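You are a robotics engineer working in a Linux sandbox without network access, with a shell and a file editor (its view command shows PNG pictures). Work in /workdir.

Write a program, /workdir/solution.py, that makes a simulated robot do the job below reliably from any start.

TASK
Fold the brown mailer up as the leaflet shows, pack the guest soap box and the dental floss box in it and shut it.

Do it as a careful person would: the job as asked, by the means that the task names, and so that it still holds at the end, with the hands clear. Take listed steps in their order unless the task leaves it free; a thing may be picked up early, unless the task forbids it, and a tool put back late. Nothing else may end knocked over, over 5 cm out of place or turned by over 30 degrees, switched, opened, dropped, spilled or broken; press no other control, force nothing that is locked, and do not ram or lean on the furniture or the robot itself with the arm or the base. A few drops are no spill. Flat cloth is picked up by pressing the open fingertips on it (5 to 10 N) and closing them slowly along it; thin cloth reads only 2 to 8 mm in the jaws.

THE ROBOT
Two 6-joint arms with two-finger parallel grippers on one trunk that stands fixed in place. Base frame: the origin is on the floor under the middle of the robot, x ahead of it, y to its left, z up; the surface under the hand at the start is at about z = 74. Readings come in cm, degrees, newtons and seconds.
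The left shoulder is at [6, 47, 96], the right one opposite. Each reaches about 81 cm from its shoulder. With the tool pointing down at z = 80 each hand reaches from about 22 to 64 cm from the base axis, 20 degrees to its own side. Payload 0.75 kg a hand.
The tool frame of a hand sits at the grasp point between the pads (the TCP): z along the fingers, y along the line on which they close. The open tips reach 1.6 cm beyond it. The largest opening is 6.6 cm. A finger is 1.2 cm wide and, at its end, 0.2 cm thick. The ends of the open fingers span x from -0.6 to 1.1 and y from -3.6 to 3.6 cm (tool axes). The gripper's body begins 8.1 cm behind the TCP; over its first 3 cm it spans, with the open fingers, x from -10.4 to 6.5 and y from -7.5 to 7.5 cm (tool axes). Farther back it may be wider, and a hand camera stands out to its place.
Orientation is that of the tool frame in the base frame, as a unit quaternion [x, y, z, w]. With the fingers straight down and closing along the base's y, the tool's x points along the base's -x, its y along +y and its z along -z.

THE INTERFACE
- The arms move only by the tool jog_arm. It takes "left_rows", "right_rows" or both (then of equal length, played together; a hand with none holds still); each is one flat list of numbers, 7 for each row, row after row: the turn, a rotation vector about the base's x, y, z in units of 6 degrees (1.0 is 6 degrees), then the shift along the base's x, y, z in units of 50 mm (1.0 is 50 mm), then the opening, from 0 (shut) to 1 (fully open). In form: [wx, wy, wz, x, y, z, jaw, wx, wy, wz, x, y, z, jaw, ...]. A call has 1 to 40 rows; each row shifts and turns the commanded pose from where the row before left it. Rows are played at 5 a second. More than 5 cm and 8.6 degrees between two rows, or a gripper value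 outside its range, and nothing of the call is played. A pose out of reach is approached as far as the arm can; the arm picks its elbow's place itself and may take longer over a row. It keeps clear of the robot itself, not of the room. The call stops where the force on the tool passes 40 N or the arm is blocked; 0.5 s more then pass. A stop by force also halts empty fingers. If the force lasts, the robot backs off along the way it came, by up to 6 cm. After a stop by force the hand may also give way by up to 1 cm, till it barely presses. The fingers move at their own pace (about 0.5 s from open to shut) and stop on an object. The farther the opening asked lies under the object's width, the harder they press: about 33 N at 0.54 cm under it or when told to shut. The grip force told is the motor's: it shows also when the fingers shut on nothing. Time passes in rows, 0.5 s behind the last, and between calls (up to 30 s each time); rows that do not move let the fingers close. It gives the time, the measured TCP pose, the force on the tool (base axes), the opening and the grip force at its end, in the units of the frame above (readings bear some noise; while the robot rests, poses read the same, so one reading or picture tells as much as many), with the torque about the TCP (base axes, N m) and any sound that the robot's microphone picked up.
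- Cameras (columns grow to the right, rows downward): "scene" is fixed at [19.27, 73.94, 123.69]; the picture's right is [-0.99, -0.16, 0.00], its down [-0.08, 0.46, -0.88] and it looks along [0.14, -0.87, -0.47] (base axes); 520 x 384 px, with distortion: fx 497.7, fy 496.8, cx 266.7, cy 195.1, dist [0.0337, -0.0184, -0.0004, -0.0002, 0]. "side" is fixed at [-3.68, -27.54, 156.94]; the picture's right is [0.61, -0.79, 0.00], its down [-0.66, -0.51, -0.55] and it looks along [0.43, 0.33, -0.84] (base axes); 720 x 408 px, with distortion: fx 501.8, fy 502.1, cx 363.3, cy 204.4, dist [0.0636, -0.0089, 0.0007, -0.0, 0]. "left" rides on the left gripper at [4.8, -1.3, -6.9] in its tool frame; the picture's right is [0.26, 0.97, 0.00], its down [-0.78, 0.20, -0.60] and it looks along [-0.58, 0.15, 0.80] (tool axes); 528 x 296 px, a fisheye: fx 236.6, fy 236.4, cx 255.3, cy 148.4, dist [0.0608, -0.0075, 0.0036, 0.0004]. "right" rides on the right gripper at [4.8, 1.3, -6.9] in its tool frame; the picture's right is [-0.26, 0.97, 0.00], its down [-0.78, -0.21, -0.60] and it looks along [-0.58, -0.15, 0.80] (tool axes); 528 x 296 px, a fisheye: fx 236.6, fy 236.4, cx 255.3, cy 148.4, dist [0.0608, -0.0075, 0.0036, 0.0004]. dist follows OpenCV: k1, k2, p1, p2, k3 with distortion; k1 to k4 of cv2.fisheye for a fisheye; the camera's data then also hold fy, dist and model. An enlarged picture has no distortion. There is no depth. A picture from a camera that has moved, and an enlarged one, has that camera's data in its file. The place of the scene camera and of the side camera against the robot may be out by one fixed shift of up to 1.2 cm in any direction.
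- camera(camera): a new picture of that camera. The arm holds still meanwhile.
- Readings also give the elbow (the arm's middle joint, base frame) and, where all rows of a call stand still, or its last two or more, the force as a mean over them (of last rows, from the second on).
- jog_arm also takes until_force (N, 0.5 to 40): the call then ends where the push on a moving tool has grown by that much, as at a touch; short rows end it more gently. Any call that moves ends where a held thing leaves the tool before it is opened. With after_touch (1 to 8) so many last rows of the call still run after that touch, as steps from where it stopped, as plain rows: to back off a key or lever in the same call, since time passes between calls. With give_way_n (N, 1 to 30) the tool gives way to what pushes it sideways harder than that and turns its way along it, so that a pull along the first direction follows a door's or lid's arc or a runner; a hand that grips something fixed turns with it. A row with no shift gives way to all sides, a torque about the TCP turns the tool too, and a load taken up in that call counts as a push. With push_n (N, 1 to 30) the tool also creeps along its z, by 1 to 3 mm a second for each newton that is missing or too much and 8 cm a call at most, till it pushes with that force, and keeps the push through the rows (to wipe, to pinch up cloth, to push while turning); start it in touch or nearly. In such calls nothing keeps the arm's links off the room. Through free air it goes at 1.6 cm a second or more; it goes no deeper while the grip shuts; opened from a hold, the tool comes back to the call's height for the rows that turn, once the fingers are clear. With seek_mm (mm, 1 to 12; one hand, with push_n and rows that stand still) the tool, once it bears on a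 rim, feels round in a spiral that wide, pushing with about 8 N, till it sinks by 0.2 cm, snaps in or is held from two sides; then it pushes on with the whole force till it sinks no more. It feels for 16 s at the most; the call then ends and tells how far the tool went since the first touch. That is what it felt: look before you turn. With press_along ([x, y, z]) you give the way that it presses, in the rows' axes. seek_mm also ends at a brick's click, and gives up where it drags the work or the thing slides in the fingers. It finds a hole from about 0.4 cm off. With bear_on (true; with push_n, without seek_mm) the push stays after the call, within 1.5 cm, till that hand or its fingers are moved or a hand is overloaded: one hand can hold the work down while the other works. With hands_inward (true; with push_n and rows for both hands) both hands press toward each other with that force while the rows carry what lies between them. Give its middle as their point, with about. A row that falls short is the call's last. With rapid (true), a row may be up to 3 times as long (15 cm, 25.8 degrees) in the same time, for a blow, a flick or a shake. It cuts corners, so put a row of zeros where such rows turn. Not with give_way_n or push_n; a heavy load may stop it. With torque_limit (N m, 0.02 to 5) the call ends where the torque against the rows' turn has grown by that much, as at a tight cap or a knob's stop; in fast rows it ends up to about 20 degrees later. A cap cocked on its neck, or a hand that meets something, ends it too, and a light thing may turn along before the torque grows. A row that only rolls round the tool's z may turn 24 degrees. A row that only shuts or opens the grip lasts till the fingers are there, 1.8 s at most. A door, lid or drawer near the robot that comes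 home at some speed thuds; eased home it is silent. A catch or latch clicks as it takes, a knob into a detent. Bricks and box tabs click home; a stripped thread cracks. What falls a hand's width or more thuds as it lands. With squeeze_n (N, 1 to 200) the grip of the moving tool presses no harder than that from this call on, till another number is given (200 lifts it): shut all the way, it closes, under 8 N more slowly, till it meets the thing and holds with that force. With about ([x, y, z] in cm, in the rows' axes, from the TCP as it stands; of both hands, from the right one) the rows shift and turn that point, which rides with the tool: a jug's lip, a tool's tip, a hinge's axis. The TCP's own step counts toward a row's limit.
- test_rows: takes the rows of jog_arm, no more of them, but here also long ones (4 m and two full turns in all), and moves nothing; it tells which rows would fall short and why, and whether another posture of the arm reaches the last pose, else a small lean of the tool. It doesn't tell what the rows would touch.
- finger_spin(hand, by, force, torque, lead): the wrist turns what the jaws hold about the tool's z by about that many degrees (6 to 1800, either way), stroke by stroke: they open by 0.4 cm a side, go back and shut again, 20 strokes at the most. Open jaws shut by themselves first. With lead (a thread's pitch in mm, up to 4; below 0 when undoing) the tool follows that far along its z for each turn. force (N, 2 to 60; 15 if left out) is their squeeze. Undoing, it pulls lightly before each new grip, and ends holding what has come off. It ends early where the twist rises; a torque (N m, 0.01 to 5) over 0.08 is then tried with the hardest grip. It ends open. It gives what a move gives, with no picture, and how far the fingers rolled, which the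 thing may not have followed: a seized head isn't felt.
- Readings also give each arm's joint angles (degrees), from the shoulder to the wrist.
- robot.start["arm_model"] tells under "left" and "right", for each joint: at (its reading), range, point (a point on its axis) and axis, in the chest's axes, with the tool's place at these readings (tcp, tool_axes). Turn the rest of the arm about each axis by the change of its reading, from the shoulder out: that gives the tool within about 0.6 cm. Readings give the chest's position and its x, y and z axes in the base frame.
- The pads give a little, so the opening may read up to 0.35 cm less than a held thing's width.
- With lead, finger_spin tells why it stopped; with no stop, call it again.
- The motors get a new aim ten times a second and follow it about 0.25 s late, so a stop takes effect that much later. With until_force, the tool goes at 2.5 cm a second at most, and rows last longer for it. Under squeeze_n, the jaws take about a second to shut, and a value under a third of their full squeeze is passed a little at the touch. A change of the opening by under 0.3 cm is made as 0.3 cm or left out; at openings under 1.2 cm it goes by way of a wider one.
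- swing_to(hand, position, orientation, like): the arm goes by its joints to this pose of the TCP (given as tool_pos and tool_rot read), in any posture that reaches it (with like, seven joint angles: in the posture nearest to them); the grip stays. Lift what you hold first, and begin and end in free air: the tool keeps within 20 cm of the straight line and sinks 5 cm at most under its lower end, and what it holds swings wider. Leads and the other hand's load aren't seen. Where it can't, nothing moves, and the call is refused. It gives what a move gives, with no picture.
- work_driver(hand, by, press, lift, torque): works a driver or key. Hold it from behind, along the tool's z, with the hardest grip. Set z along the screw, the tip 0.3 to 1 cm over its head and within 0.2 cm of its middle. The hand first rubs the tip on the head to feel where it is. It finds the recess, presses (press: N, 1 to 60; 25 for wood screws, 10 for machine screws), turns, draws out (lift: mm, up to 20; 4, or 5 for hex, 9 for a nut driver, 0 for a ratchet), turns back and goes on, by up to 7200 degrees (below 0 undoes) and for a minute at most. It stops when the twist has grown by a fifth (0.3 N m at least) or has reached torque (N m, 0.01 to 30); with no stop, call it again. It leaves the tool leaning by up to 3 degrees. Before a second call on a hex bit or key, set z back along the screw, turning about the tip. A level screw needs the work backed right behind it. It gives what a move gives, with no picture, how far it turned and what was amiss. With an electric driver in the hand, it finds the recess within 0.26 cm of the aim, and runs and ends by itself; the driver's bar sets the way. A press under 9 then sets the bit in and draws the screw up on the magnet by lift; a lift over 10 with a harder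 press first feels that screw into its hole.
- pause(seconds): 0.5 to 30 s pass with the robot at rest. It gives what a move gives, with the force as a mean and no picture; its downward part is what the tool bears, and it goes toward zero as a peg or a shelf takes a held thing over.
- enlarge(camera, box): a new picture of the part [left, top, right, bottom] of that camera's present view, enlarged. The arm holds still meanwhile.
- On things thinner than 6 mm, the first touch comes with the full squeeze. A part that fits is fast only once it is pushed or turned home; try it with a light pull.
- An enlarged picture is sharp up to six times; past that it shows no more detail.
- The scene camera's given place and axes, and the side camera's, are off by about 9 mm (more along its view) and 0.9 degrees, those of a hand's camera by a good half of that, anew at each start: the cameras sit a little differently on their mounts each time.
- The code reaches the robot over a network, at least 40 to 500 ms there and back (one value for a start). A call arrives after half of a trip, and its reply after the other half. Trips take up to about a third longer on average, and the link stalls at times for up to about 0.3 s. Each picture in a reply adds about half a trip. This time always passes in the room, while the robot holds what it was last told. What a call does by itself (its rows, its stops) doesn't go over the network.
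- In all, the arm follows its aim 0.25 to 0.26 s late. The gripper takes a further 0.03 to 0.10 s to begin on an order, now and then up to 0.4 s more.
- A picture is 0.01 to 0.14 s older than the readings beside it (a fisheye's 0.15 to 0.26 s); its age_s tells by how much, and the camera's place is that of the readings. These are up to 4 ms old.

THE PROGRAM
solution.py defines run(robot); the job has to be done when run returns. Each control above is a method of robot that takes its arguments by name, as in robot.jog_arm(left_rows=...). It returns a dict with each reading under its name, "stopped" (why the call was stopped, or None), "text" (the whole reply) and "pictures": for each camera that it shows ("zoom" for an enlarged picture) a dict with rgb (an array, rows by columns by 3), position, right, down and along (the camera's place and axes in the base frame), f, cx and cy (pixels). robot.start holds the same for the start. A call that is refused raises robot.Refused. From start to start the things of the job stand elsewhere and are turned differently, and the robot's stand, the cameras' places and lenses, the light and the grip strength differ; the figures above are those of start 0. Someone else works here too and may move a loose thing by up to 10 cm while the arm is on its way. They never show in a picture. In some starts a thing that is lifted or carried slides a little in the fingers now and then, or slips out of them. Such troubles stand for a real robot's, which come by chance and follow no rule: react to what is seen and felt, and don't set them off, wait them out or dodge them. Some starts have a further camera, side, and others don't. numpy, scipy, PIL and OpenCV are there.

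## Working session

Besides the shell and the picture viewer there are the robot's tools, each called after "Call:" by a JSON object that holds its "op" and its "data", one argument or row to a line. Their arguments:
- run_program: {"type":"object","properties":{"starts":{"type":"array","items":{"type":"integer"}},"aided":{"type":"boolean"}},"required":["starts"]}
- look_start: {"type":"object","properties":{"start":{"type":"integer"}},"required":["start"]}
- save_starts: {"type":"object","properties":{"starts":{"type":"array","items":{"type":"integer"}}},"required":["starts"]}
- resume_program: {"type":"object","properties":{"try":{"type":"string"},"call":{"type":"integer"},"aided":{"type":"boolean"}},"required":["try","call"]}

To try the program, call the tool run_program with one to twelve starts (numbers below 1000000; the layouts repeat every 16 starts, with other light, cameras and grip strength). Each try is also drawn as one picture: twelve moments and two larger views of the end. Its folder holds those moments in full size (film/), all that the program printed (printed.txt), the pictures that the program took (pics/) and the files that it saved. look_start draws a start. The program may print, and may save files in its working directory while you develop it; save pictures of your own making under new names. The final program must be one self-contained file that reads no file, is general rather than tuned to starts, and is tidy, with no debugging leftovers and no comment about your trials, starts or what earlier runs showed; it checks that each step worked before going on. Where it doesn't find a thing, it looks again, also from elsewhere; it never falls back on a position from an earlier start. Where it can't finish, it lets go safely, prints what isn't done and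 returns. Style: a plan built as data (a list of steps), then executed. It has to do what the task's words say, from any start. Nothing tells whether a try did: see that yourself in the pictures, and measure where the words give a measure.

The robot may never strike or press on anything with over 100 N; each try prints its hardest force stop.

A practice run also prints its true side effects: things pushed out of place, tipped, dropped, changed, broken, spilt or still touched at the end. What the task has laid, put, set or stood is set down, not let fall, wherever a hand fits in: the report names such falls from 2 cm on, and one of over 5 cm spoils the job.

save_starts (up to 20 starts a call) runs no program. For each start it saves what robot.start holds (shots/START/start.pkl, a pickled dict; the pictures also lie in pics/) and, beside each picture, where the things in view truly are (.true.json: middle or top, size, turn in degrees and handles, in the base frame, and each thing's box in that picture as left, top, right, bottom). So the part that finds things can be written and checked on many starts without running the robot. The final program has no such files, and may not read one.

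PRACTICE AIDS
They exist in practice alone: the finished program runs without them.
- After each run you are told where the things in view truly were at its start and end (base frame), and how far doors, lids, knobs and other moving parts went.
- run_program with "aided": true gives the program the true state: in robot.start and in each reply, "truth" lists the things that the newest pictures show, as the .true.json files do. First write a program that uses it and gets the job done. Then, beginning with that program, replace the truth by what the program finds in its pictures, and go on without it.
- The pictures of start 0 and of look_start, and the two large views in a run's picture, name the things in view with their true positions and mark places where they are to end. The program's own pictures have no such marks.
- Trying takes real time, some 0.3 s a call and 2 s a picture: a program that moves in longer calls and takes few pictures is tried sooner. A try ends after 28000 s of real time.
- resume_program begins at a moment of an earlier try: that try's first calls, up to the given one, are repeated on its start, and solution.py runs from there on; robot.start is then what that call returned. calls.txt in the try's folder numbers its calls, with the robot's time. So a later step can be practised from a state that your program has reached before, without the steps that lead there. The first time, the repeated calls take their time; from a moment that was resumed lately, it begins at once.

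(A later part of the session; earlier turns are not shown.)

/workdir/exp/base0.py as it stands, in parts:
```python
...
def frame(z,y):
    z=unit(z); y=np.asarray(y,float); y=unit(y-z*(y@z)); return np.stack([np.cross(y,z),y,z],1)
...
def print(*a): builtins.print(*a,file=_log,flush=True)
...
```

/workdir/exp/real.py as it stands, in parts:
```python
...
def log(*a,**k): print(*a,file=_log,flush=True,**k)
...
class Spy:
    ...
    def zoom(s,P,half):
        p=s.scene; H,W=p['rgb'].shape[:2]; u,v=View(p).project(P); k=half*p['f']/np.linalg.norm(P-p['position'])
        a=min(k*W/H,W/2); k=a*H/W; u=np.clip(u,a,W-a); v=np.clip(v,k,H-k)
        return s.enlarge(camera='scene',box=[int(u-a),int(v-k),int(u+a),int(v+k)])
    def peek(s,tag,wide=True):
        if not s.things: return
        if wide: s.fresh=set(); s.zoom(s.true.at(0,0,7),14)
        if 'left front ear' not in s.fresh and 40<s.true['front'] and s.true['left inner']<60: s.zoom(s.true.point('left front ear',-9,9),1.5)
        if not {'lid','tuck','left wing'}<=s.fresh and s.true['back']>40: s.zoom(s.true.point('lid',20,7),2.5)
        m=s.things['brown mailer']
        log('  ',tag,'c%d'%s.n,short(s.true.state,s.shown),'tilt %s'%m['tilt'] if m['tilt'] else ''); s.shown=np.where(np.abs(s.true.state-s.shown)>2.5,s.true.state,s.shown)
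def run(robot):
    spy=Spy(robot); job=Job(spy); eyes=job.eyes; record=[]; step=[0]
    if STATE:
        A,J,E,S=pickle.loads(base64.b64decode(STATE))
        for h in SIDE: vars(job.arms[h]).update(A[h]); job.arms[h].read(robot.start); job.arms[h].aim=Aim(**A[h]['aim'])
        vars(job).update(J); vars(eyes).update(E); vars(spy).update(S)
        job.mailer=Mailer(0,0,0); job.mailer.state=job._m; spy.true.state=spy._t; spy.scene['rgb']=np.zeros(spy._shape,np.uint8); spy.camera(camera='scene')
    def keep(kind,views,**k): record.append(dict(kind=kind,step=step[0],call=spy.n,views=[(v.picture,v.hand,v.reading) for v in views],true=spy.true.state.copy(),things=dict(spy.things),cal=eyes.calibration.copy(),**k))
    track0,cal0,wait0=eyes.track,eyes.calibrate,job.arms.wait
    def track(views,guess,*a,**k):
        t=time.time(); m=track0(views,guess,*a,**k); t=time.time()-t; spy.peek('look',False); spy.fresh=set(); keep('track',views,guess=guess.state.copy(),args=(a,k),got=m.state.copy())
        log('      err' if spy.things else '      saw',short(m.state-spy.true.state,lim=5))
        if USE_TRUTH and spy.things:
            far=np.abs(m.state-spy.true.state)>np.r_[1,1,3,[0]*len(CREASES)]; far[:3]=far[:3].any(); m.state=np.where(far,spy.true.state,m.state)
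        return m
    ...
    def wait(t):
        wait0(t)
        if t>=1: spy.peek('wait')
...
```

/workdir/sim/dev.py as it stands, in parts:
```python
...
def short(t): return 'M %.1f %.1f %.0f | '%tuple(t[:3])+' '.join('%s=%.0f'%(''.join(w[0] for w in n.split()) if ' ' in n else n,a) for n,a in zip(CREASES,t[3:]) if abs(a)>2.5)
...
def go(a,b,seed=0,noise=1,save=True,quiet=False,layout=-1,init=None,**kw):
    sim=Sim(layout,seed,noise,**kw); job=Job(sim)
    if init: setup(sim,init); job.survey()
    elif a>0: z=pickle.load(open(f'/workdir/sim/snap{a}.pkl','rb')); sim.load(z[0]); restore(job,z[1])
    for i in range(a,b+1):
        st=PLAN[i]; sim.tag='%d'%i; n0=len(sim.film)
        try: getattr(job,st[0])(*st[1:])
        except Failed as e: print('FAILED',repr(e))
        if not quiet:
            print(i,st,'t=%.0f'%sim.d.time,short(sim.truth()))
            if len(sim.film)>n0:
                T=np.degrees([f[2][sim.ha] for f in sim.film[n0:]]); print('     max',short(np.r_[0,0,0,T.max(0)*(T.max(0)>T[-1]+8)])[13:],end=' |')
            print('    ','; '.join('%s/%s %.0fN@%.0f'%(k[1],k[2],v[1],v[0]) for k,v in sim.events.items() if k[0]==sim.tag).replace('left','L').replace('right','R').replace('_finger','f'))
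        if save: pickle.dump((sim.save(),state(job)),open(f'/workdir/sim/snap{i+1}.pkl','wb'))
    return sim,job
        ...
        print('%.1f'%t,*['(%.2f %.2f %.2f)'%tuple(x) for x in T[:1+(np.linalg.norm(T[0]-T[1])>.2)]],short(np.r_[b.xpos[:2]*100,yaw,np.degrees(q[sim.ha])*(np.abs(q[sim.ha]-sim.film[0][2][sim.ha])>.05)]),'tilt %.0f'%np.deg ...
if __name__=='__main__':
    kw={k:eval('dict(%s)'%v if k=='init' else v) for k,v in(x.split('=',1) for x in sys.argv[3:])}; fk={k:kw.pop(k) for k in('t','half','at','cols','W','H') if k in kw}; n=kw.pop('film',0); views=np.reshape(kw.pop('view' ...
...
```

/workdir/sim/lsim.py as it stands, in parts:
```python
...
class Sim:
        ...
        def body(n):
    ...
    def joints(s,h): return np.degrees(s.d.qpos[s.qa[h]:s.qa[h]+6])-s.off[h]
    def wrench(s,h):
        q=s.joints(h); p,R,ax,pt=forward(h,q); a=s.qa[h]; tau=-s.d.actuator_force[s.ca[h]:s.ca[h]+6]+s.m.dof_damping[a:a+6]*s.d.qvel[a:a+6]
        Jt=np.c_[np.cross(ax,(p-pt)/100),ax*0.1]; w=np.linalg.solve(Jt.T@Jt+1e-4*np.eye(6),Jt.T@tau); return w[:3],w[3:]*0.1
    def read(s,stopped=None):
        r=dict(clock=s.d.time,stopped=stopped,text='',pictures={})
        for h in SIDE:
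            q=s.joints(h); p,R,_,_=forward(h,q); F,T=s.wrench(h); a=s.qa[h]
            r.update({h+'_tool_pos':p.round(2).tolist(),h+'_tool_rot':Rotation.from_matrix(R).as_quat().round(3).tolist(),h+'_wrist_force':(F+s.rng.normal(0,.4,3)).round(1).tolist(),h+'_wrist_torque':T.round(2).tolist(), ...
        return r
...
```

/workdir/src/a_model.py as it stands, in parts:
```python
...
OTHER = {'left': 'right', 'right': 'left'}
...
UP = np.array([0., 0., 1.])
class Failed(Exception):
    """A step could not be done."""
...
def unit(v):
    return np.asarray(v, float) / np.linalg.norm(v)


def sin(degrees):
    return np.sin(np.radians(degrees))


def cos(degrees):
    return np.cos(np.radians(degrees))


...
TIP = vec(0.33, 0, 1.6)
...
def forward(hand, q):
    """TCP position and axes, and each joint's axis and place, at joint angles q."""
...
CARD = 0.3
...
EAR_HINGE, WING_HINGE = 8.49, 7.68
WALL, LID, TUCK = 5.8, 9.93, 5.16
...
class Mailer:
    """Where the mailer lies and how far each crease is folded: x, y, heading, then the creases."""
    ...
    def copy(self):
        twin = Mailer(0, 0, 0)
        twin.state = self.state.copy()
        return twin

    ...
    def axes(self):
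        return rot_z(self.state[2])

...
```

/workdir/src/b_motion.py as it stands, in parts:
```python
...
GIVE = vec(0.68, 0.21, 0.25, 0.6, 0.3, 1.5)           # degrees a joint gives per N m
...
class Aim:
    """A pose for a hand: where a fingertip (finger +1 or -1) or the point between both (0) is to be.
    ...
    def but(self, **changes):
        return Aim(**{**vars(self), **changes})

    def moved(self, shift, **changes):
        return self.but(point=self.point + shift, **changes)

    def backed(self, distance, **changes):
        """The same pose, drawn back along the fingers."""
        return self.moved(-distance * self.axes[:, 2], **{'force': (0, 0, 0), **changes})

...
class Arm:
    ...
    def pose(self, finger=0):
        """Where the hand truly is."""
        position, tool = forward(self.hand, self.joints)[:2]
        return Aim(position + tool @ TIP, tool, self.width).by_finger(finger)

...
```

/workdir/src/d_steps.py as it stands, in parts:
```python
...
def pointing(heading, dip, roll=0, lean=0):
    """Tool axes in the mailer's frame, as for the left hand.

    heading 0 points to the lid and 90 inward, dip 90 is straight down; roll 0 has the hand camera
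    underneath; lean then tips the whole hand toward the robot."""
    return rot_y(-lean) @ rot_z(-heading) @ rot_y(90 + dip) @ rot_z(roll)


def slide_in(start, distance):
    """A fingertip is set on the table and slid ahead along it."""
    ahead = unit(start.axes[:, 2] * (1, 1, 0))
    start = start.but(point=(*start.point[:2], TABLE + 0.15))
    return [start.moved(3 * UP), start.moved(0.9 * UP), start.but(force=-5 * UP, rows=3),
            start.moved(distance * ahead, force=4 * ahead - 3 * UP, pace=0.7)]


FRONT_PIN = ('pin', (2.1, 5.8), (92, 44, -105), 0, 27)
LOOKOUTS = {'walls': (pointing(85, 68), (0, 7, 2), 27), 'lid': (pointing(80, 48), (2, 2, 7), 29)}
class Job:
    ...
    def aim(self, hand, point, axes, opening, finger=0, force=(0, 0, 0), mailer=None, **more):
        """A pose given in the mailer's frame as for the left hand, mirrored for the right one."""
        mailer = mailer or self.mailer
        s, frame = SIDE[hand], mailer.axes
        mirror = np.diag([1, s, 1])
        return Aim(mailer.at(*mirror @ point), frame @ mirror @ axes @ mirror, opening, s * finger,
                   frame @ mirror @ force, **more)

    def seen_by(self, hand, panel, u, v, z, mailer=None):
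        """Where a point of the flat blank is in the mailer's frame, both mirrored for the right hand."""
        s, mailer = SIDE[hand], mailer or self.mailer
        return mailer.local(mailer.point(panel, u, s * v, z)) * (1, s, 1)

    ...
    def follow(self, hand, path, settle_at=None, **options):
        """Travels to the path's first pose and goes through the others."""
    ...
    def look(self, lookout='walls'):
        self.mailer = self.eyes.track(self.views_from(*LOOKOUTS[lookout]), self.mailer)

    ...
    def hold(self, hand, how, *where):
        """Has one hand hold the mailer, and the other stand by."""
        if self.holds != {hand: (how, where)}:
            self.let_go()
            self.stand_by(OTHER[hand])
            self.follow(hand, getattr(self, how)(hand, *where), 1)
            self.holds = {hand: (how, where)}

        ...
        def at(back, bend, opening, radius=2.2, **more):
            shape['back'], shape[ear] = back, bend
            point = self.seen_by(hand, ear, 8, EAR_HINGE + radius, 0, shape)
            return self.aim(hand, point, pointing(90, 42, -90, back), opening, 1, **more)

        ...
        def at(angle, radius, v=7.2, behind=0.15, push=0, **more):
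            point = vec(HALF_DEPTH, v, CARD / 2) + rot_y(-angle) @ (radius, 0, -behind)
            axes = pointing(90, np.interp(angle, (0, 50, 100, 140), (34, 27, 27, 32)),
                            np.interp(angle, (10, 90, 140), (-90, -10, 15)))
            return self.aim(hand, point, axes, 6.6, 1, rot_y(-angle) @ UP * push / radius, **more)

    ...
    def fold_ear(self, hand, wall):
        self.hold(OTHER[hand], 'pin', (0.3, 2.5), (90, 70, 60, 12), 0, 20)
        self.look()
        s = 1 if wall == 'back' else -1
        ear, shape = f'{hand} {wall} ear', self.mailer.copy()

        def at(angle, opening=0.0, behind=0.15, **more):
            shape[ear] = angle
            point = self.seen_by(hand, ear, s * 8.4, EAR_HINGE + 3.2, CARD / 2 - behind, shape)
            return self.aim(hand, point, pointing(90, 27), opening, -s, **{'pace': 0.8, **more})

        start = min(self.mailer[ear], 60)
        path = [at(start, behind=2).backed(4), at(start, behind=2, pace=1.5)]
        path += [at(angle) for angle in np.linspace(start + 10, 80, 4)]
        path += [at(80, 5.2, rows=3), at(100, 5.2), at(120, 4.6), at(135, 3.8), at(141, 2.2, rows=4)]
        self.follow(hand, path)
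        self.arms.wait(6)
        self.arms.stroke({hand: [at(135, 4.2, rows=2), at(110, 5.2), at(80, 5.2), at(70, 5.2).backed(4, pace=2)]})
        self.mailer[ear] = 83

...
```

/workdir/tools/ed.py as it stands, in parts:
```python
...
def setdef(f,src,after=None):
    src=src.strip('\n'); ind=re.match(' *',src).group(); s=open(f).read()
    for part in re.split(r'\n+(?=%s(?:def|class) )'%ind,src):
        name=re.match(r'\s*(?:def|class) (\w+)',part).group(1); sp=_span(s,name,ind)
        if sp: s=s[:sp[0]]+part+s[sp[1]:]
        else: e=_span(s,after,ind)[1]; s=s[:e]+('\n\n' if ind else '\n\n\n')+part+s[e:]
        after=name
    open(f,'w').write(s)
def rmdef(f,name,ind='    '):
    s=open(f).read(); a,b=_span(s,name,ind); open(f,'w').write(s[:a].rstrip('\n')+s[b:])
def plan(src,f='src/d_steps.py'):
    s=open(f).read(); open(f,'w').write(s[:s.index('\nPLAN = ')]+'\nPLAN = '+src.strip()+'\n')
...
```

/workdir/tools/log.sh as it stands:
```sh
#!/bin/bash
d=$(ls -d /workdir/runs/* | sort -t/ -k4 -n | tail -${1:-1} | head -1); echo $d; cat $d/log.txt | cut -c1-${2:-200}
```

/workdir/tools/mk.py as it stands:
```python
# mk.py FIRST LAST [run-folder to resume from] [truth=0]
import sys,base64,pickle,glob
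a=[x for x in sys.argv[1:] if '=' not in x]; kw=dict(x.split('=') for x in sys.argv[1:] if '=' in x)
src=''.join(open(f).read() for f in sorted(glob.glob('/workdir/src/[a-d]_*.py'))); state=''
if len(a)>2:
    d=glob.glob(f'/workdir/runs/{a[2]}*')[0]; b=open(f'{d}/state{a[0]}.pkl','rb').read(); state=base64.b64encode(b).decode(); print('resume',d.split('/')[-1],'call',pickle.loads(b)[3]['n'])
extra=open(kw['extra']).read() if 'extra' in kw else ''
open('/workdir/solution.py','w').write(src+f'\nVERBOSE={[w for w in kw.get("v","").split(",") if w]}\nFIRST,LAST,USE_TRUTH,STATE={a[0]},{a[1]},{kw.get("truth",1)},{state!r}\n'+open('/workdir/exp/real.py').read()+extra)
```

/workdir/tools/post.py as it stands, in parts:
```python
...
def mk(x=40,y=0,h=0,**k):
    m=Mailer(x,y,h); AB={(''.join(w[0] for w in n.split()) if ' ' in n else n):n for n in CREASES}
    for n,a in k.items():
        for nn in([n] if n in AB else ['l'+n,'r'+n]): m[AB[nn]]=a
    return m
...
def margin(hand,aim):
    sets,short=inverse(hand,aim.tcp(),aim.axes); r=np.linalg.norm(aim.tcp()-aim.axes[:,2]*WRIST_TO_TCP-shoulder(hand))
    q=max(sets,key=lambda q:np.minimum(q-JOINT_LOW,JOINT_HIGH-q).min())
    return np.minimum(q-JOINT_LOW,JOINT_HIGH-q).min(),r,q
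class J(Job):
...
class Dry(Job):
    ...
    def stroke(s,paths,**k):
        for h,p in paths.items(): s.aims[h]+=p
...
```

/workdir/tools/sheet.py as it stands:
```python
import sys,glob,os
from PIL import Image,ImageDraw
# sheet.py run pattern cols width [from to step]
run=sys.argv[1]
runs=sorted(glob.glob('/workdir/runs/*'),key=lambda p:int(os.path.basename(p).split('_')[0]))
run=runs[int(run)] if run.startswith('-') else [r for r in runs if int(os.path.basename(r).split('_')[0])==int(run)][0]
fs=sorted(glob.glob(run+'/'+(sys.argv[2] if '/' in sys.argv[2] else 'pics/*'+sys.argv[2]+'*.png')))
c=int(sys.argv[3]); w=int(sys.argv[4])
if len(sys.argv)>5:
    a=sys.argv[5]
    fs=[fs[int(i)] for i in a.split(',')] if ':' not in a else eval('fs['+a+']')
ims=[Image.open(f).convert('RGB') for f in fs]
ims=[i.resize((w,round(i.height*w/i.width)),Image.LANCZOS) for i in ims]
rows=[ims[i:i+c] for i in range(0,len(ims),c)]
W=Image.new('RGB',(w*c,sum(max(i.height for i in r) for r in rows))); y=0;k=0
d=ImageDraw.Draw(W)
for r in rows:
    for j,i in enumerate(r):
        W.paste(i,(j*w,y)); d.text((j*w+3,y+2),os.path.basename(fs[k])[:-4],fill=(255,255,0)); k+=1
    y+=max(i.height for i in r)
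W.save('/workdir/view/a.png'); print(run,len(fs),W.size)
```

```bash
cd /workdir && tools/log.sh; python3 tools/sheet.py -1 zoom 4 340 2>&1 | tail -1
```

```text
/workdir/runs/032_start1
11 ('flick_front', 'left') t=257 call 182
   look c192 M 38.8 0.1 2.0 | back=70 lbe=8 li=11 rbe=6 ri=13 
      err M -0.1 0.2 -0.5 | 
12 ('raise_front', 'left') t=289 call 198
   look c203 M 39.3 0.3 -1.0 |  
      err M -0.2 0.2 -0.3 | front=7
      l aim [-11.95  -2.63  -0.26] d [-0.15 -0.18  0.51] F [-4.  8.  8.] 5.99
      l aim [-11.95  -2.63  -0.26] d [-0.09 -0.25  0.52] F [-5. 11. 12.] 5.97
      l aim [-11.95  -2.63  -0.26] d [-0.1  -0.25  0.51] F [-6. 12. 15.] 5.97
      l aim [-1.64 -2.6   2.89] d [ 1.35  1.9  -1.52] F [-5.  9.  4.] 5.99
   wait c211 M 39.3 0.3 -1.0 |  
      l aim [-9.3  -2.44  6.07] d [-0.15  0.42 -0.87] F [  5. -11.  -4.] 5.99
13 ('fold_ear', 'right', 'front') t=323 call 213
   look c223 M 39.4 0.2 -1.0 |  
      err M -0.1 -0.1 -0.4 | front=77 lfe=-5
   STOP call 224 stopped in row 12 (right hand): the force on the tool passed its limit at 45 N (the readings are from after the stop); the commanded pose is now the measured one
  File "solution.py", line 425, in play
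    raise Bumped(reply['stopped'])
<run_path>.Bumped: stopped in row 12 (right hand): the force on the tool passed its limit at 45 N (the readings are from after the stop); the commanded pose is now the measured one

/workdir/runs/032_start1 3 (1360, 252)
```

```bash
cd /workdir && cat exp/jl.py; cat > exp/x8.py <<'EOF'

def flick(self, hand, edge, heading, length, angle=50, push=14):
        held = self.arms[OTHER[hand]].aim
        touch = self.aim(hand, (*edge, 0.15), pointing(heading, 68, -90), 5.5, 1)
        ahead = unit(touch.axes[:, 2] * (1, 1, 0))
        def braced(path):
            self.arms.stroke({hand: path, OTHER[hand]: [held.but(force=held.force - 0.5 * aim.force * (1, 1, 0), rows=1) for aim in path]})
            self.arms.robot.zoom(self.mailer.at(-9.5,-2.8,1.5),3.5); self.arms.robot.peek('x',False)
        before = touch.moved(-0.6 * ahead)
        self.follow(hand, [before.moved(3 * UP), before.moved(0.8 * UP)], 1)
        braced([before.but(force=-7 * UP, rows=3)])
        braced([touch.but(force=5 * ahead - 7 * UP, rows=3)])
        braced([touch.but(force=push * ahead - 6 * UP, rows=5)])
        touch = touch.moved((self.arms[hand].pose(touch.finger).point - touch.point) * (1, 1, 0))
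        path = []
        for a in np.linspace(0, angle, 8)[1:]:
            along = ahead * cos(a) - UP * sin(a)
            path.append(touch.moved(length * (ahead - along), force=push * along, pace=0.5))
        braced(path[:1]); braced(path[1:3]); braced(path[3:])
        braced([path[3], path[3].moved(-1.5 * ahead, force=(0, 0, 0), rows=3)])
Job.flick=flick
PLAN=[None]*11+PLAN[6:12]+[PLAN[13]]
EOF
python3 tools/mk.py 11 11 029 extra=exp/x8.py v=flick
```

```text
def jlog(job,hand,tag='',pic=True):
    a=job.arms[hand]; spy=job.arms.robot; f=a.aim.finger
    qc=min(inverse(hand,*a.command)[0],key=lambda q:np.abs(wrap(q-a.reading)).sum())
    r=spy.last; p,tool,axes,places=forward(hand,a.reading)
    tau=-(np.cross(axes,(p-places)/100)@a.force+axes@np.array(r[hand+'_wrist_torque']))
    log(tag,'aim',job.mailer.local(a.aim.point),'tip',job.mailer.local(a.pose(f).point),'F',(a.force@job.mailer.axes).round(),'dq',wrap(qc+a.sag(a.reading)-a.reading),'tau',tau.round(1))
    if pic:
        v=job.eyes.view(hand); u,w=v.project(a.pose(f).point); u=int(np.clip(u,48,480)); w=int(np.clip(w,27,269)); spy.enlarge(camera=hand,box=[u-48,w-27,u+48,w+27]); log('        ',short(spy.true.state,lim=0.9))
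_note=Spy.note
def note(s,r):
    _note(s,r)
    if 'left_wrist_torque' in r: s.last={k:v for k,v in r.items() if 'torque' in k}
Spy.note=note
resume 029_start1 call 181
```

Call:
{"op": "resume_program", "data": {
  "try": "029_start1",
  "call": 181,
  "aided": true
}}

```text
start 1: the program ran to its end; ended at 292 s after 38 calls; force stops 0; side effects: order box is still touched; picture: runs/033_start1/film.png
truly, at the start (base frame, cm): brown mailer middle [32.8, 1.0, 74.1], turned -114.0 degrees; guest soap box middle [45.9, 35.8, 74.9], turned 141.0 degrees; brown mailer inside top [33.2, 0.8, 74.3], turned -114.0 degrees; dental floss box middle [29.4, -27.3, 74.8], turned 27.0 degrees; brown mailer left front ear middle [30.0, 14.0, 74.1], turned to -0.0 degrees (shut 90.0, open 0.0); brown mailer left outer wall middle [37.7, 11.7, 74.1], turned to -0.0 degrees (shut 90.0, open 0.0); brown mailer right wall top middle [26.6, -12.7, 74.1], turned to -0.0 degrees (shut 90.0, open 0.0); brown mailer left wall top middle [39.0, 14.6, 74.1], turned to -0.0 degrees (shut 90.0, open 0.0); brown mailer right inner wall middle [25.3, -15.5, 74.1], turned to -0.0 degrees (shut 90.0, open 0.0); brown mailer right outer wall middle [27.9, -9.7, 74.1], turned to -0.0 degrees (shut 90.0, open 0.0); brown mailer left inner wall middle [40.3, 17.5, 74.1], turned to -0.0 degrees (shut 90.0, open 0.0); brown mailer right front ear middle [21.1, -5.5, 74.1], turned to -0.0 degrees (shut 90.0, open 0.0); brown mailer right back ear middle [35.5, -12.1, 74.1], turned to 0.0 degrees (shut 90.0, open 0.0); brown mailer front wall middle [25.5, 4.3, 74.1], turned to 0.0 degrees (shut 90.0, open 0.0); brown mailer left back ear middle [44.4, 7.5, 74.1],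 turned to 0.0 degrees (shut 90.0, open 0.0); brown mailer right lid wing middle [43.3, -14.6, 74.1], turned to 0.0 degrees (shut 90.0, open 0.0)
truly, at the end (base frame, cm): brown mailer middle [39.3, 0.3, 74.1], turned -91.0 degrees; guest soap box middle [45.9, 35.8, 74.9], turned 141.0 degrees; brown mailer inside top [39.7, 0.3, 74.3], turned -91.0 degrees; dental floss box middle [29.4, -27.3, 74.8], turned 27.0 degrees; brown mailer right outer wall middle [39.1, -11.4, 74.2], turned to 0.0 degrees (shut 90.0, open 0.0); brown mailer right back ear middle [45.0, -10.5, 76.8], turned to 5.6 degrees (shut 90.0, open 0.0); brown mailer front wall middle [31.3, 0.5, 74.2], turned to 0.1 degrees (shut 90.0, open 0.0); brown mailer right wall top middle [39.0, -14.7, 74.2], turned to 0.7 degrees (shut 90.0, open 0.0); brown mailer back wall middle [45.5, 0.2, 76.9], turned to 69.6 degrees (shut 90.0, open 0.0); brown mailer right front ear middle [31.2, -10.3, 74.2], turned to 0.3 degrees (shut 90.0, open 0.0); brown mailer right inner wall middle [39.0, -17.7, 74.8], turned to 12.8 degrees (shut 90.0, open 0.0); brown mailer right lid wing middle [48.1, -9.7, 84.3], turned to 0.1 degrees (shut 90.0, open 0.0); brown mailer lid middle [48.3, 0.2, 84.3], turned to -0.5 degrees (shut 90.0, open 0.0); brown mailer left front ear middle [31.6, 11.2, 74.2], turned to 0.0 degrees (shut 90.0, open 0.0); brown mailer left outer wall middle [39.5, 12.1, 74.2], turned to 0.1 degrees (shut 90.0, open 0.0); brown mailer left back ear middle [45.3, 10.9, 76.8], turned to 8.2 degrees (shut 90.0, open 0.0)
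truly, parts that move: brown mailer left front ear turns from 90 (shut) to 0 (open) degrees: -0 at the start, -0 to -0 on the way, 0 at the end; brown mailer left outer wall turns from 90 (shut) to 0 (open) degrees: -0 at the start, -0 to 0.1 on the way, 0.1 at the end; brown mailer right wall top turns from 90 (shut) to 0 (open) degrees: -0 at the start, -0 to 0.7 on the way, 0.7 at the end; brown mailer left wall top turns from 90 (shut) to 0 (open) degrees: -0 at the start, -0 to 1.3 on the way, 1.2 at the end; brown mailer right inner wall turns from 90 (shut) to 0 (open) degrees: -0 at the start, -0 to 12.8 on the way, 12.8 at the end; brown mailer right outer wall turns from 90 (shut) to 0 (open) degrees: -0 at the start, -0 to -0 on the way, 0 at the end; brown mailer left inner wall turns from 90 (shut) to 0 (open) degrees: -0 at the start, -0 to 11.1 on the way, 11.1 at the end; brown mailer right front ear turns from 90 (shut) to 0 (open) degrees: -0 at the start, -0 to 0.3 on the way, 0.3 at the end
```

```bash
cd /workdir && tools/log.sh; python3 tools/sheet.py -1 zoom 4 340 2>&1 | tail -1
```

```text
/workdir/runs/033_start1
11 ('flick_front', 'left') t=257 call 182
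      r aim [-5.31  2.84  7.48] d [ 0.02  0.05 -0.18] F [ 2. 10. -6.] 0.0
      r aim [ 2.1  -5.8   1.19] d [ 0.02 -0.25  0.3 ] F [-5. -4.  4.] 0.0
      r aim [ 2.1  -5.8   1.19] d [-0.02 -0.07  0.11] F [-5. -5.  4.] 0.0
      r aim [ 2.1  -5.8   0.39] d [-0.12 -0.12  0.14] F [-5. -6. 33.] 0.0
   look c192 M 38.8 0.1 2.0 | back=70 lbe=8 li=11 rbe=6 ri=13 
      err M -0.1 0.2 -0.5 | 
      l aim [-11.5   -2.8    0.95] d [-0.09  0.18  0.28] F [ 0. -2.  3.] 5.51
      l aim [-11.5   -2.8    0.95] d [0.06 0.08 0.05] F [-2.  5.  3.] 5.51
      l aim [-11.5   -2.8    0.15] d [-0.04  0.1   0.08] F [-3.  4. 12.] 5.48
      r aim [ 2.07 -6.2   0.39] d [-0.09 -0.1   0.14] F [-4. -5. 32.] 0.0
   x c198 M 38.8 0.1 2.0 |  
      l aim [-10.9   -2.8    0.15] d [-0.61  0.08  0.07] F [-8.  7. 15.] 5.51
      r aim [ 2.07 -6.2   0.39] d [-0.08 -0.09  0.14] F [-6. -7. 32.] 0.0
   x c201 M 38.8 0.1 2.0 |  
      l aim [-10.9   -2.8    0.15] d [0.11 0.09 0.06] F [-15.   9.  10.] 5.62
      r aim [ 2.07 -6.2   0.39] d [-0.09 -0.06  0.14] F [-2. -8. 35.] 0.0
   x c204 M 38.8 0.1 2.0 |  
      l aim [-10.75  -2.71   0.86] d [ 0.09  0.38 -0.59] F [ -6. -13.  -6.] 5.64
      r aim [ 2.07 -6.2   0.39] d [-0.07 -0.02  0.14] F [-0. -4. 32.] 0.0
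   x c207 M 39.1 0.2 0.0 |  
      l aim [-10.39  -2.71   2.25] d [-0.09  0.63 -1.28] F [-8. -5. -7.] 5.64
      r aim [ 2.07 -6.2   0.39] d [-0.04 -0.01  0.14] F [-2. -7. 34.] 0.0
   x c210 M 39.2 0.3 -1.0 | front=7 
      l aim [-8.74 -2.71  4.55] d [ 2.46  1.99 -1.51] F [-0.  0. -5.] 5.51
      r aim [ 2.07 -6.2   0.39] d [-0.04 -0.    0.14] F [-0. -6. 34.] 0.0
   x c213 M 39.3 0.3 -1.0 | front=0 
      l aim [-11.59  -2.71   2.9 ] d [ 0.   -0.1  -0.27] F [  4. -12.  -4.] 5.51
      r aim [ 2.07 -6.2   0.39] d [-0.03 -0.01  0.13] F [-9. -9. 35.] 0.0
   x c216 M 39.3 0.3 -1.0 |  
   end c219 M 39.3 0.3 -1.0 |  
/workdir/runs/033_start1 16 (1360, 1008)
```

View /workdir/view/a.png

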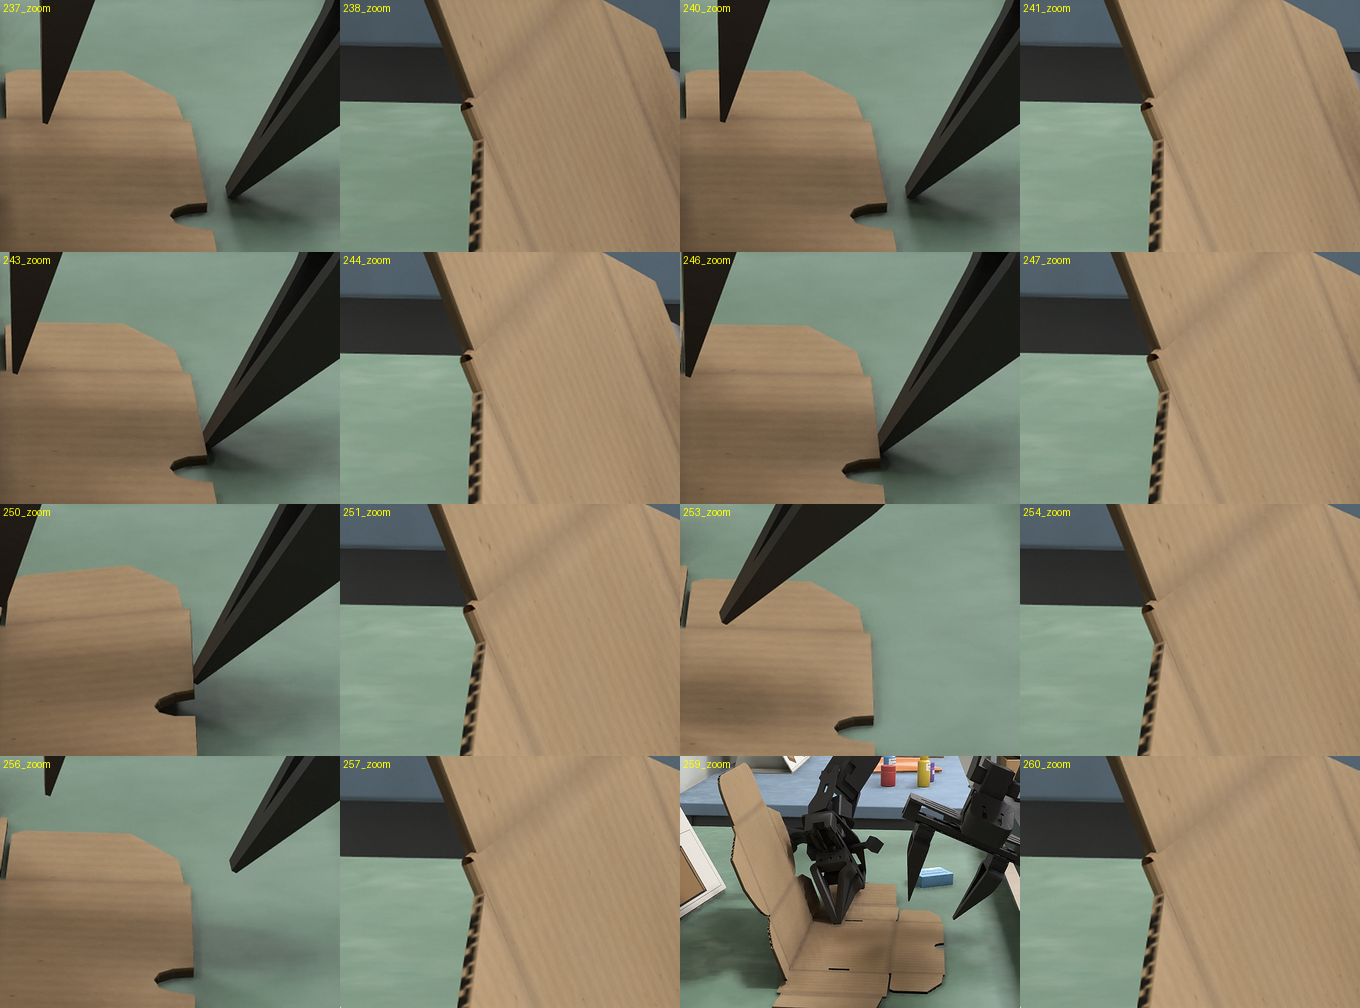

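```bash
cd /workdir
tools/e <<'EOF'
setdef(D,'''
    def flick_ear(self, hand, wall):
        s = WALLS[wall]
        self.hold(OTHER[hand], 'pin', (7.5 * s + 2.75, 4), (90, 60), 5.5)
        self.look()
        self.flick(hand, (7.5 * s, 13.2), 90, 4.7)
        self.mailer[f'{hand} {wall} ear'] = 14

    def twist_ear(self, hand, wall):
        s = WALLS[wall]
        self.hold(OTHER[hand], 'pin', (1.5 - 2 * s, 3), (90, 52), 3)
        self.look()
        ear, shape = f'{hand} {wall} ear', self.mailer.copy()

        def at(angle, bend, opening, radius=2.2, **more):
            shape[wall], shape[ear] = angle, bend
            point = self.seen_by(hand, ear, 8 * s, EAR_HINGE + radius, 0, shape)
            return self.aim(hand, point, pointing(90, 42, -90 * s, angle * s), opening, s, **more)

        path = slide_in(at(0, 0, 5, 5.6), 2.2) + [at(0, 30, 4, pace=0.6), at(0, 42, 0, rows=4), at(0, 42, 0, rows=2)]
        self.follow(hand, path + [at(angle, 42, 0) for angle in (20, 40, 58)], 1)
        self.arms.wait(4)
        flat = self.aim(hand, (6.3 * s, 12, CARD + 0.2), pointing(90, 55, -90 * s), 0)
        self.arms.stroke({hand: [at(45, 42, 0), at(28, 42, 0), at(28, 20, 5, rows=3), at(28, 20, 5).backed(5),
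                                 flat.backed(6), flat.moved(2.6 * UP), flat.but(force=-3 * UP, pace=0.6),
                                 flat.but(force=-3 * UP, rows=5), flat.moved(2 * UP, pace=0.7), flat.backed(5)]})
        self.mailer[wall], self.mailer[ear] = 24, 8

    def flick_side(self, hand):
        self.hold(OTHER[hand], 'pin', (0.2, 3), (90, 60), 5.5)
        self.look()
        self.flick(hand, (-2.6, 20.85), 90, 5.55)
        self.mailer[hand + ' inner'] = 12
''')
rmdef(D,'flick_front')
sub(D,"FRONT_PIN = ","WALLS = {'back': 1, 'front': -1}\nFRONT_PIN = ")
sub(D,"        s = 1 if wall == 'back' else -1\n","        s = WALLS[wall]\n")
sub(D,"pointing(90, 27), opening, -s,","pointing(90, 27, 0, s * (shape[wall] - 90)), opening, -s,")
plan('''[('survey',), ('drag', 33, -2, 0), ('flick_ear', 'left', 'back'), ('twist_ear', 'left', 'back'), ('drag', 40.5, 0, 0),
        ('flick_side', 'right'), ('flick_side', 'left'), ('flick_ear', 'left', 'front'), ('twist_ear', 'left', 'front'),
        ('raise_back', 'left'), ('raise_front', 'left'),
        ('fold_ear', 'right', 'front'), ('fold_ear', 'right', 'back'), ('fold_ear', 'left', 'front'), ('fold_ear', 'left', 'back'),
        ('roll_side', 'left', 'clamp', 'front'), ('roll_side', 'right', 'clamp', 'front')]''')
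sub('exp/real.py',"        log('      err' if","        if spy.things and np.abs(guess.state-spy.true.state)[3:].max()>GIVE_UP: log('guess',short(guess.state)); raise Failed('not as expected')\n        log('      err' if")
sub('exp/real.py',"def run(robot):","GIVE_UP=25\ndef run(robot):")
EOF
export OMP_NUM_THREADS=1; python3 sim/dev.py 0 14
```

```text
0 ('survey',) t=1 M 33.0 -0.0 0 | 
     
1 ('drag', 33, -2, 0) t=11 M 33.3 -1.9 0 | 
     max   |     R back ear/Rf 6N@8; L back ear/Lf 5N@8
2 ('flick_ear', 'left', 'back') t=35 M 33.4 -1.8 0 | lbe=22
     max  lbe=46 |     back/Rf 22N@18; bottom/Rf 8N@18; Lf/world 19N@26; L back ear/Lf 15N@27
3 ('twist_ear', 'left', 'back') t=69 M 33.9 -1.5 -1 | lbe=4
     max  back=58 lbe=42 |     bottom/Rf 21N@35; back/Rf 11N@35; Lf/world 41N@52; L back ear/Lf 36N@53
4 ('drag', 40.5, 0, 0) t=81 M 38.0 -0.8 0 | tuck=-4 lbe=4
     max   |     bottom/Rf 8N@69; L back ear/Lf 6N@77; R back ear/Rf 9N@77
FAILED Bumped('stopped in row 6 (right hand): the force on the tool passed its limit')
5 ('flick_side', 'right') t=96 M 38.1 -1.0 0 | back=4 tuck=-6 lbe=4
     max   |     bottom/Lf 23N@87; Rf/world 32N@94; STOP/stopped in row 6 (R hand): t 40N@95
6 ('flick_side', 'left') t=120 M 38.1 -0.6 -0 | back=3 tuck=-4 lbe=5 li=13
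     max  lt=10 li=34 |     bottom/Lf 2N@96; bottom/Rf 12N@104; front/Rf 21N@104; Lf/world 46N@112; L inner/Lf 14N@113
7 ('flick_ear', 'left', 'front') t=145 M 37.9 -0.7 0 | back=3 tuck=-3 lbe=5 lfe=22 li=12
     max  lfe=47 |     front/Rf 10N@121; bottom/Rf 20N@121; Lf/world 22N@136; L front ear/Lf 17N@137
FAILED Bumped('stopped in row 1 (left hand): the force on the tool passed its limit')
8 ('twist_ear', 'left', 'front') t=162 M 37.8 -0.8 1 | back=3 tuck=-3 lbe=5 lfe=21 li=12
     max   |     front/Rf 8N@145; bottom/Rf 16N@145; L_hand/platform 38N@161; STOP/stopped in row 1 (L hand): th 40N@161
FAILED Bumped('stopped in row 1 (left hand): the force on the tool passed its limit')
9 ('raise_back', 'left') t=183 M 37.9 -0.8 1 | back=3 tuck=-3 lbe=5 lfe=21 li=12
     max   |     L_hand/platform 1N@162; bottom/Rf 28N@162; Lf/world 30N@180; STOP/stopped in row 1 (L hand): th 40N@182
10 ('raise_front', 'left') t=225 M 37.9 -0.9 1 | back=3 tuck=-3 lbe=5 lfe=21 li=12
     max   |     Lf/world 5N@183; bottom/Rf 30N@183; L_hand/platform 33N@203; front/Lf 20N@205
FAILED Bumped('stopped in row 27 (right hand): the force on the tool passed its limit')
11 ('fold_ear', 'right', 'front') t=248 M 37.6 -1.2 1 | back=3 tuck=-3 lbe=5 lfe=21 li=12
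     max   |     bottom/Rf 26N@225; bottom/Lf 21N@240; platform/R_hand 55N@247; STOP/stopped in row 27 (R hand):  40N@247; R_hand/world 65N@248
FAILED Bumped('stopped in row 12 (right hand): the force on the tool passed its limit')
12 ('fold_ear', 'right', 'back') t=258 M 37.6 -1.2 1 | back=3 tuck=-3 lbe=5 lfe=21 li=12
     max   |     R_hand/world 158N@248; platform/R_hand 4N@248; bottom/Lf 6N@248; STOP/stopped in row 12 (R hand):  40N@257
FAILED Bumped('stopped in row 26 (left hand): the force on the tool passed its limit')
13 ('fold_ear', 'left', 'front') t=279 M 38.0 -0.4 0 | back=3 lid=-3 tuck=-4 lbe=5 lfe=21 li=12
     max   |     bottom/Lf 4N@258; R_hand/world 3N@258; R inner/Rf 5N@263; bottom/Rf 26N@270; L_hand/platform 51N@278; STOP/stopped in row 26 (L hand): t 40N@278
FAILED Bumped('stopped in row 13 (left hand): the force on the tool passed its limit')
14 ('fold_ear', 'left', 'back') t=288 M 38.0 -0.4 0 | back=3 tuck=-4 lbe=5 lfe=21 li=12
     max   |     L_hand/platform 2N@279; bottom/Rf 7N@279; STOP/stopped in row 13 (L hand): t 40N@288; L_hand/world 162N@288
```

```bash
cd /workdir && export OMP_NUM_THREADS=1; python3 - <<'EOF'
f='/workdir/sim/dev.py'; s=open(f).read()
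s=s.replace("        except Failed as e: print('FAILED',repr(e))","        except Failed as e: print('FAILED',i,repr(e)); b=-1")
s=s.replace("        if save: pickle.dump","        if b<0: break\n        if save: pickle.dump")
open(f,'w').write(s)
exec(open('/workdir/tools/post.py').read())
for name,X,p,post in(('ear',33,(7.5,13.2,.15),(90,68,-90)),('side',40,(-2.6,20.85,.15),(90,68,-90)),('fear',40,(-7.5,13.2,.15),(90,68,-90)),('slide',33,(8,13,.15),(90,42,-90)),('roll',40,(0,21,.15),(90,40,-90)),('drag',36,(0,12,.5),(95,65,0))):
    a=J(mk(X)).aim('left',p,pointing(*post),5.5,1); q=margin('left',a)[2]; pos,tool,axes,places=forward('left',q)
    Jm=np.cross(axes,a.point-places); C=Jm.T@np.diag(np.radians(GIVE)/100)@Jm; K=np.linalg.inv(C)
    print(name,q.round(),'force per cm inward',(K@(0,-1,0)).round(1),'per cm +x',(K@(1,0,0)).round(1),'per cm down',(K@(0,0,-1)).round(1),'offset mm',10*C@(0,-14,-6))
EOF
```

```text
ear [39. 38. 96. 30. 36. 16.] force per cm inward [  8.7 -12.6 -11.3] per cm +x [ 11.4  -8.7 -10.9] per cm down [ 10.9 -11.3 -20.8] offset mm [-17.  -23.9   1.3]
side [ 33.  29. 114.  39.  30.   0.] force per cm inward [  7.1 -11.6 -11.7] per cm +x [ 11.7  -7.1 -12.6] per cm down [ 12.6 -11.7 -28.3] offset mm [-10.8 -19.9   1.2]
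fear [ 46.  31. 111.  36.  26.  16.] force per cm inward [  7.3 -15.  -14.3] per cm +x [  9.1  -7.3 -10.3] per cm down [ 10.3 -14.3 -26.8] offset mm [-10.6 -17.3   2.9]
slide [ 29.  39. 106.  83.  41. -41.] force per cm inward [ 11.2 -15.8 -13.4] per cm +x [ 13.2 -11.2 -12.6] per cm down [ 12.6 -13.4 -21.8] offset mm [-18.7 -22.2   0.2]
roll [ 18.  36. 117.  84.  47. -54.] force per cm inward [  8.8 -12.8 -11.3] per cm +x [ 12.9  -8.8 -12.7] per cm down [ 12.7 -11.3 -25.1] offset mm [-14.4 -20.5  -0.5]
drag [ 43.  31. 113.  46.  28. -92.] force per cm inward [ 10.  -16.7 -15.5] per cm +x [ 11.3 -10.  -12.5] per cm down [ 12.5 -15.5 -25.9] offset mm [-14.3 -18.8   2.1]
```

```bash
cd /workdir && export OMP_NUM_THREADS=1; cat > /tmp/a.py <<'EOF'
import sys; sys.path.insert(0,'/workdir/sim'); __name__='x'
exec(open('/workdir/sim/dev.py').read().replace("if __name__=='__main__':","if 0:"))
import __main__
Aim.__module__=Mailer.__module__='__main__'
t0=Sim.tick
def tick(s):
    t0(s); t=s.d.time
    if 92.5<t<96 and int(round(t/.02))%10==0:
        F=np.zeros(3); f=np.zeros(6)
        for i,c in enumerate(s.d.contact):
            n=[s.m.body(s.m.geom_bodyid[g]).name for g in c.geom]
            for k in(0,1):
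                if n[k].startswith('right_finger'): mujoco.mj_contactForce(s.m,s.d,i,f); F+=(1 if k else -1)*c.frame.reshape(3,3).T@f[:3]
        q=s.joints('right'); p,R=forward('right',q+s.off['right'])[:2]
        print('%.1f'%t,(p+R@(TIP+(0,-2.75,0))).round(2).tolist(),F,s.wrench('right')[0],s.d.actuator_force[7:13])
Sim.tick=tick
go(5,5,save=False)
EOF
python3 /tmp/a.py
```

```text
92.6 [36.98, -21.42, 79.57] [0. 0. 0.] [1.6 1.6 6.2] [-0.2  3.7  2.7  0.6 -1.3  1. ]
92.8 [36.34, -21.69, 78.53] [0. 0. 0.] [1.4 1.8 6.3] [-0.3  4.   2.8  0.8 -1.5  1.1]
93.0 [35.68, -21.96, 77.53] [0. 0. 0.] [1.5 1.8 6.2] [-0.4  3.4  3.   1.  -1.5  1. ]
93.2 [35.27, -22.16, 77.0] [0. 0. 0.] [1.7 1.5 6.5] [-0.3  2.2  1.8  0.3 -0.4  0.2]
93.4 [35.26, -22.14, 76.99] [0. 0. 0.] [2.  1.6 6.9] [-0.3  2.2  1.7  0.1 -0.2  0.1]
93.6 [35.27, -22.14, 76.99] [0. 0. 0.] [2.  1.6 6.9] [-0.3  2.2  1.7  0.1 -0.2  0.1]
93.8 [35.27, -22.13, 76.91] [0. 0. 0.] [1.1 1.6 8.4] [-0.3  3.9  1.7  0.6 -0.7 -0.1]
94.0 [35.21, -22.19, 75.85] [0. 0. 0.] [1.  1.3 5.5] [-0.3  5.   1.2  0.7 -1.1 -0.4]
94.2 [35.07, -22.4, 74.76] [0. 0. 0.] [-1.6 -0.8  5.3] [-0.1  3.4  0.2  0.3 -0.6 -0.2]
94.4 [35.04, -22.45, 74.54] [0. 0. 0.] [-2.7 -1.6  7.3] [-0.1  2.2  0.1  0.1 -0.3 -0.1]
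94.6 [35.05, -22.45, 74.54] [0. 0. 0.] [-2.7 -1.6  7.4] [-0.1  2.2  0.1  0.1 -0.2 -0.1]
94.8 [35.05, -22.45, 74.54] [0. 0. 0.] [-2.7 -1.6  7.4] [-0.1  2.2  0.1  0.1 -0.2 -0.1]
95.0 [35.21, -22.33, 74.57] [0. 0. 0.] [ 5.4  3.5 -1.4] [-0.  -0.7  1.2  0.7 -0.8 -0.3]
95.2 [35.47, -22.15, 74.77] [0. 0. 0.] [ 9.9  6.2 -5.2] [ 0.  -2.5  1.8  0.2 -0.3 -0.1]
95.4 [35.5, -22.13, 74.81] [0. 0. 0.] [10.2  6.4 -5.6] [ 0.  -2.3  1.8  0.1 -0.2 -0.1]
95.6 [35.5, -22.13, 74.81] [0. 0. 0.] [10.2  6.4 -5.6] [ 0.  -2.3  1.8  0.1 -0.2 -0.1]
95.8 [35.5, -22.13, 74.81] [0. 0. 0.] [10.2  6.4 -5.6] [ 0.  -2.3  1.8  0.1 -0.3 -0.1]
96.0 [35.47, -22.18, 74.65] [0. 0. 0.] [1.3 0.7 7.5] [ 0.   3.9  1.3  0.3 -0.5 -0.1]
5 ('flick_side', 'right') t=105 M 38.0 -0.8 -0 | back=3 tuck=-4 lbe=5 ro=9
     max  ro=28 |     bottom/Lf 30N@88; Rf/world 31N@96; R inner/Rf 14N@97
```

```bash
cd /workdir && export OMP_NUM_THREADS=1; sed -i 's/92.5<t<96/95.7<t<99.5/' /tmp/a.py; python3 /tmp/a.py
```

```text
95.8 [35.5, -22.13, 74.81] [0. 0. 0.] [10.2  6.4 -5.6] [ 0.  -2.3  1.8  0.1 -0.3 -0.1]
96.0 [35.47, -22.18, 74.65] [0. 0. 0.] [1.3 0.7 7.5] [ 0.   3.9  1.3  0.3 -0.5 -0.1]
96.2 [35.39, -22.22, 74.14] [0. 0. 0.] [3.  1.7 6.5] [ 0.   3.   2.   0.6 -0.6 -0.2]
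96.4 [35.36, -22.24, 74.06] [-6.9 -8.2 23.2] [ 0.5 -2.2 17.5] [ 0.5  4.9  1.4  0.3 -1.2 -0.3]
96.6 [35.36, -22.23, 74.06] [-5.3 -7.4 16.3] [-13.3 -13.5  20.6] [ 1.2  6.  -2.5 -0.1 -1.1 -0. ]
96.8 [35.37, -22.22, 74.07] [-4.9 -9.6 14.8] [-13.8 -16.6  21.3] [ 1.9  5.9 -3.2  0.3 -1.1 -0. ]
97.0 [35.37, -22.21, 74.07] [ -5.4 -12.7  15.9] [-14.5 -19.8  22.2] [ 2.8  5.9 -4.   0.4 -1.1  0. ]
97.2 [35.42, -21.98, 74.07] [ -7.8 -20.8  25.2] [-12.9 -18.4  20.7] [ 2.8  5.5 -3.9  0.6 -0.8 -0. ]
97.4 [35.43, -21.82, 74.07] [0. 0. 0.] [ -9.9 -15.   13.5] [ 3.   5.1 -3.8  1.  -0.5 -0.2]
97.6 [35.43, -21.67, 74.08] [ -2.6 -12.2  10.9] [-12.  -19.2  16.7] [ 3.1  4.5 -3.8  0.6 -0.3  0.1]
97.8 [35.43, -21.65, 74.08] [ -9.3 -22.5  22. ] [ -4.9 -18.5  22.3] [ 3.9  4.5 -3.   2.2 -1.5 -0.4]
98.0 [35.43, -21.65, 74.09] [-11.8 -26.5  30.2] [ -3.8 -20.2  24. ] [ 4.6  4.5 -3.4  2.  -1.9 -0.5]
98.2 [35.43, -21.65, 74.09] [-11.9 -26.8  30.5] [ -3.7 -20.2  24.3] [ 4.7  4.5 -3.5  1.8 -2.  -0.4]
98.4 [35.44, -21.65, 74.09] [-11.2 -26.   28.2] [ -3.7 -20.2  24.2] [ 4.7  4.5 -3.5  1.7 -2.  -0.4]
98.6 [35.44, -21.65, 74.09] [-10.6 -25.1  25.8] [ -3.8 -20.3  24.1] [ 4.7  4.5 -3.5  1.7 -2.  -0.4]
98.8 [35.43, -21.5, 74.12] [ 1.6 -6.6 -0.4] [ -5.5 -14.9   0.9] [ 4.2 -0.1 -4.6  0.3  0.9  0.3]
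99.0 [35.35, -21.46, 74.29] [ -0.5 -12.3  -0.2] [ -0.8 -12.6  -7. ] [ 3.6 -4.7 -4.3  0.7  0.6  0.2]
99.2 [35.35, -21.44, 74.67] [ -1.5 -12.6   0.2] [  0.1 -12.1  -6.5] [ 3.7 -4.9 -4.3  0.3 -0.   0.4]
99.4 [35.37, -21.42, 74.99] [  1.4 -12.    0.5] [ -2.  -13.1  -6.4] [ 3.5 -3.9 -4.2  1.1  1.1  0.1]
5 ('flick_side', 'right') t=105 M 38.0 -0.8 -0 | back=3 tuck=-4 lbe=5 ro=9
     max  ro=28 |     bottom/Lf 30N@88; Rf/world 31N@96; R inner/Rf 14N@97
```

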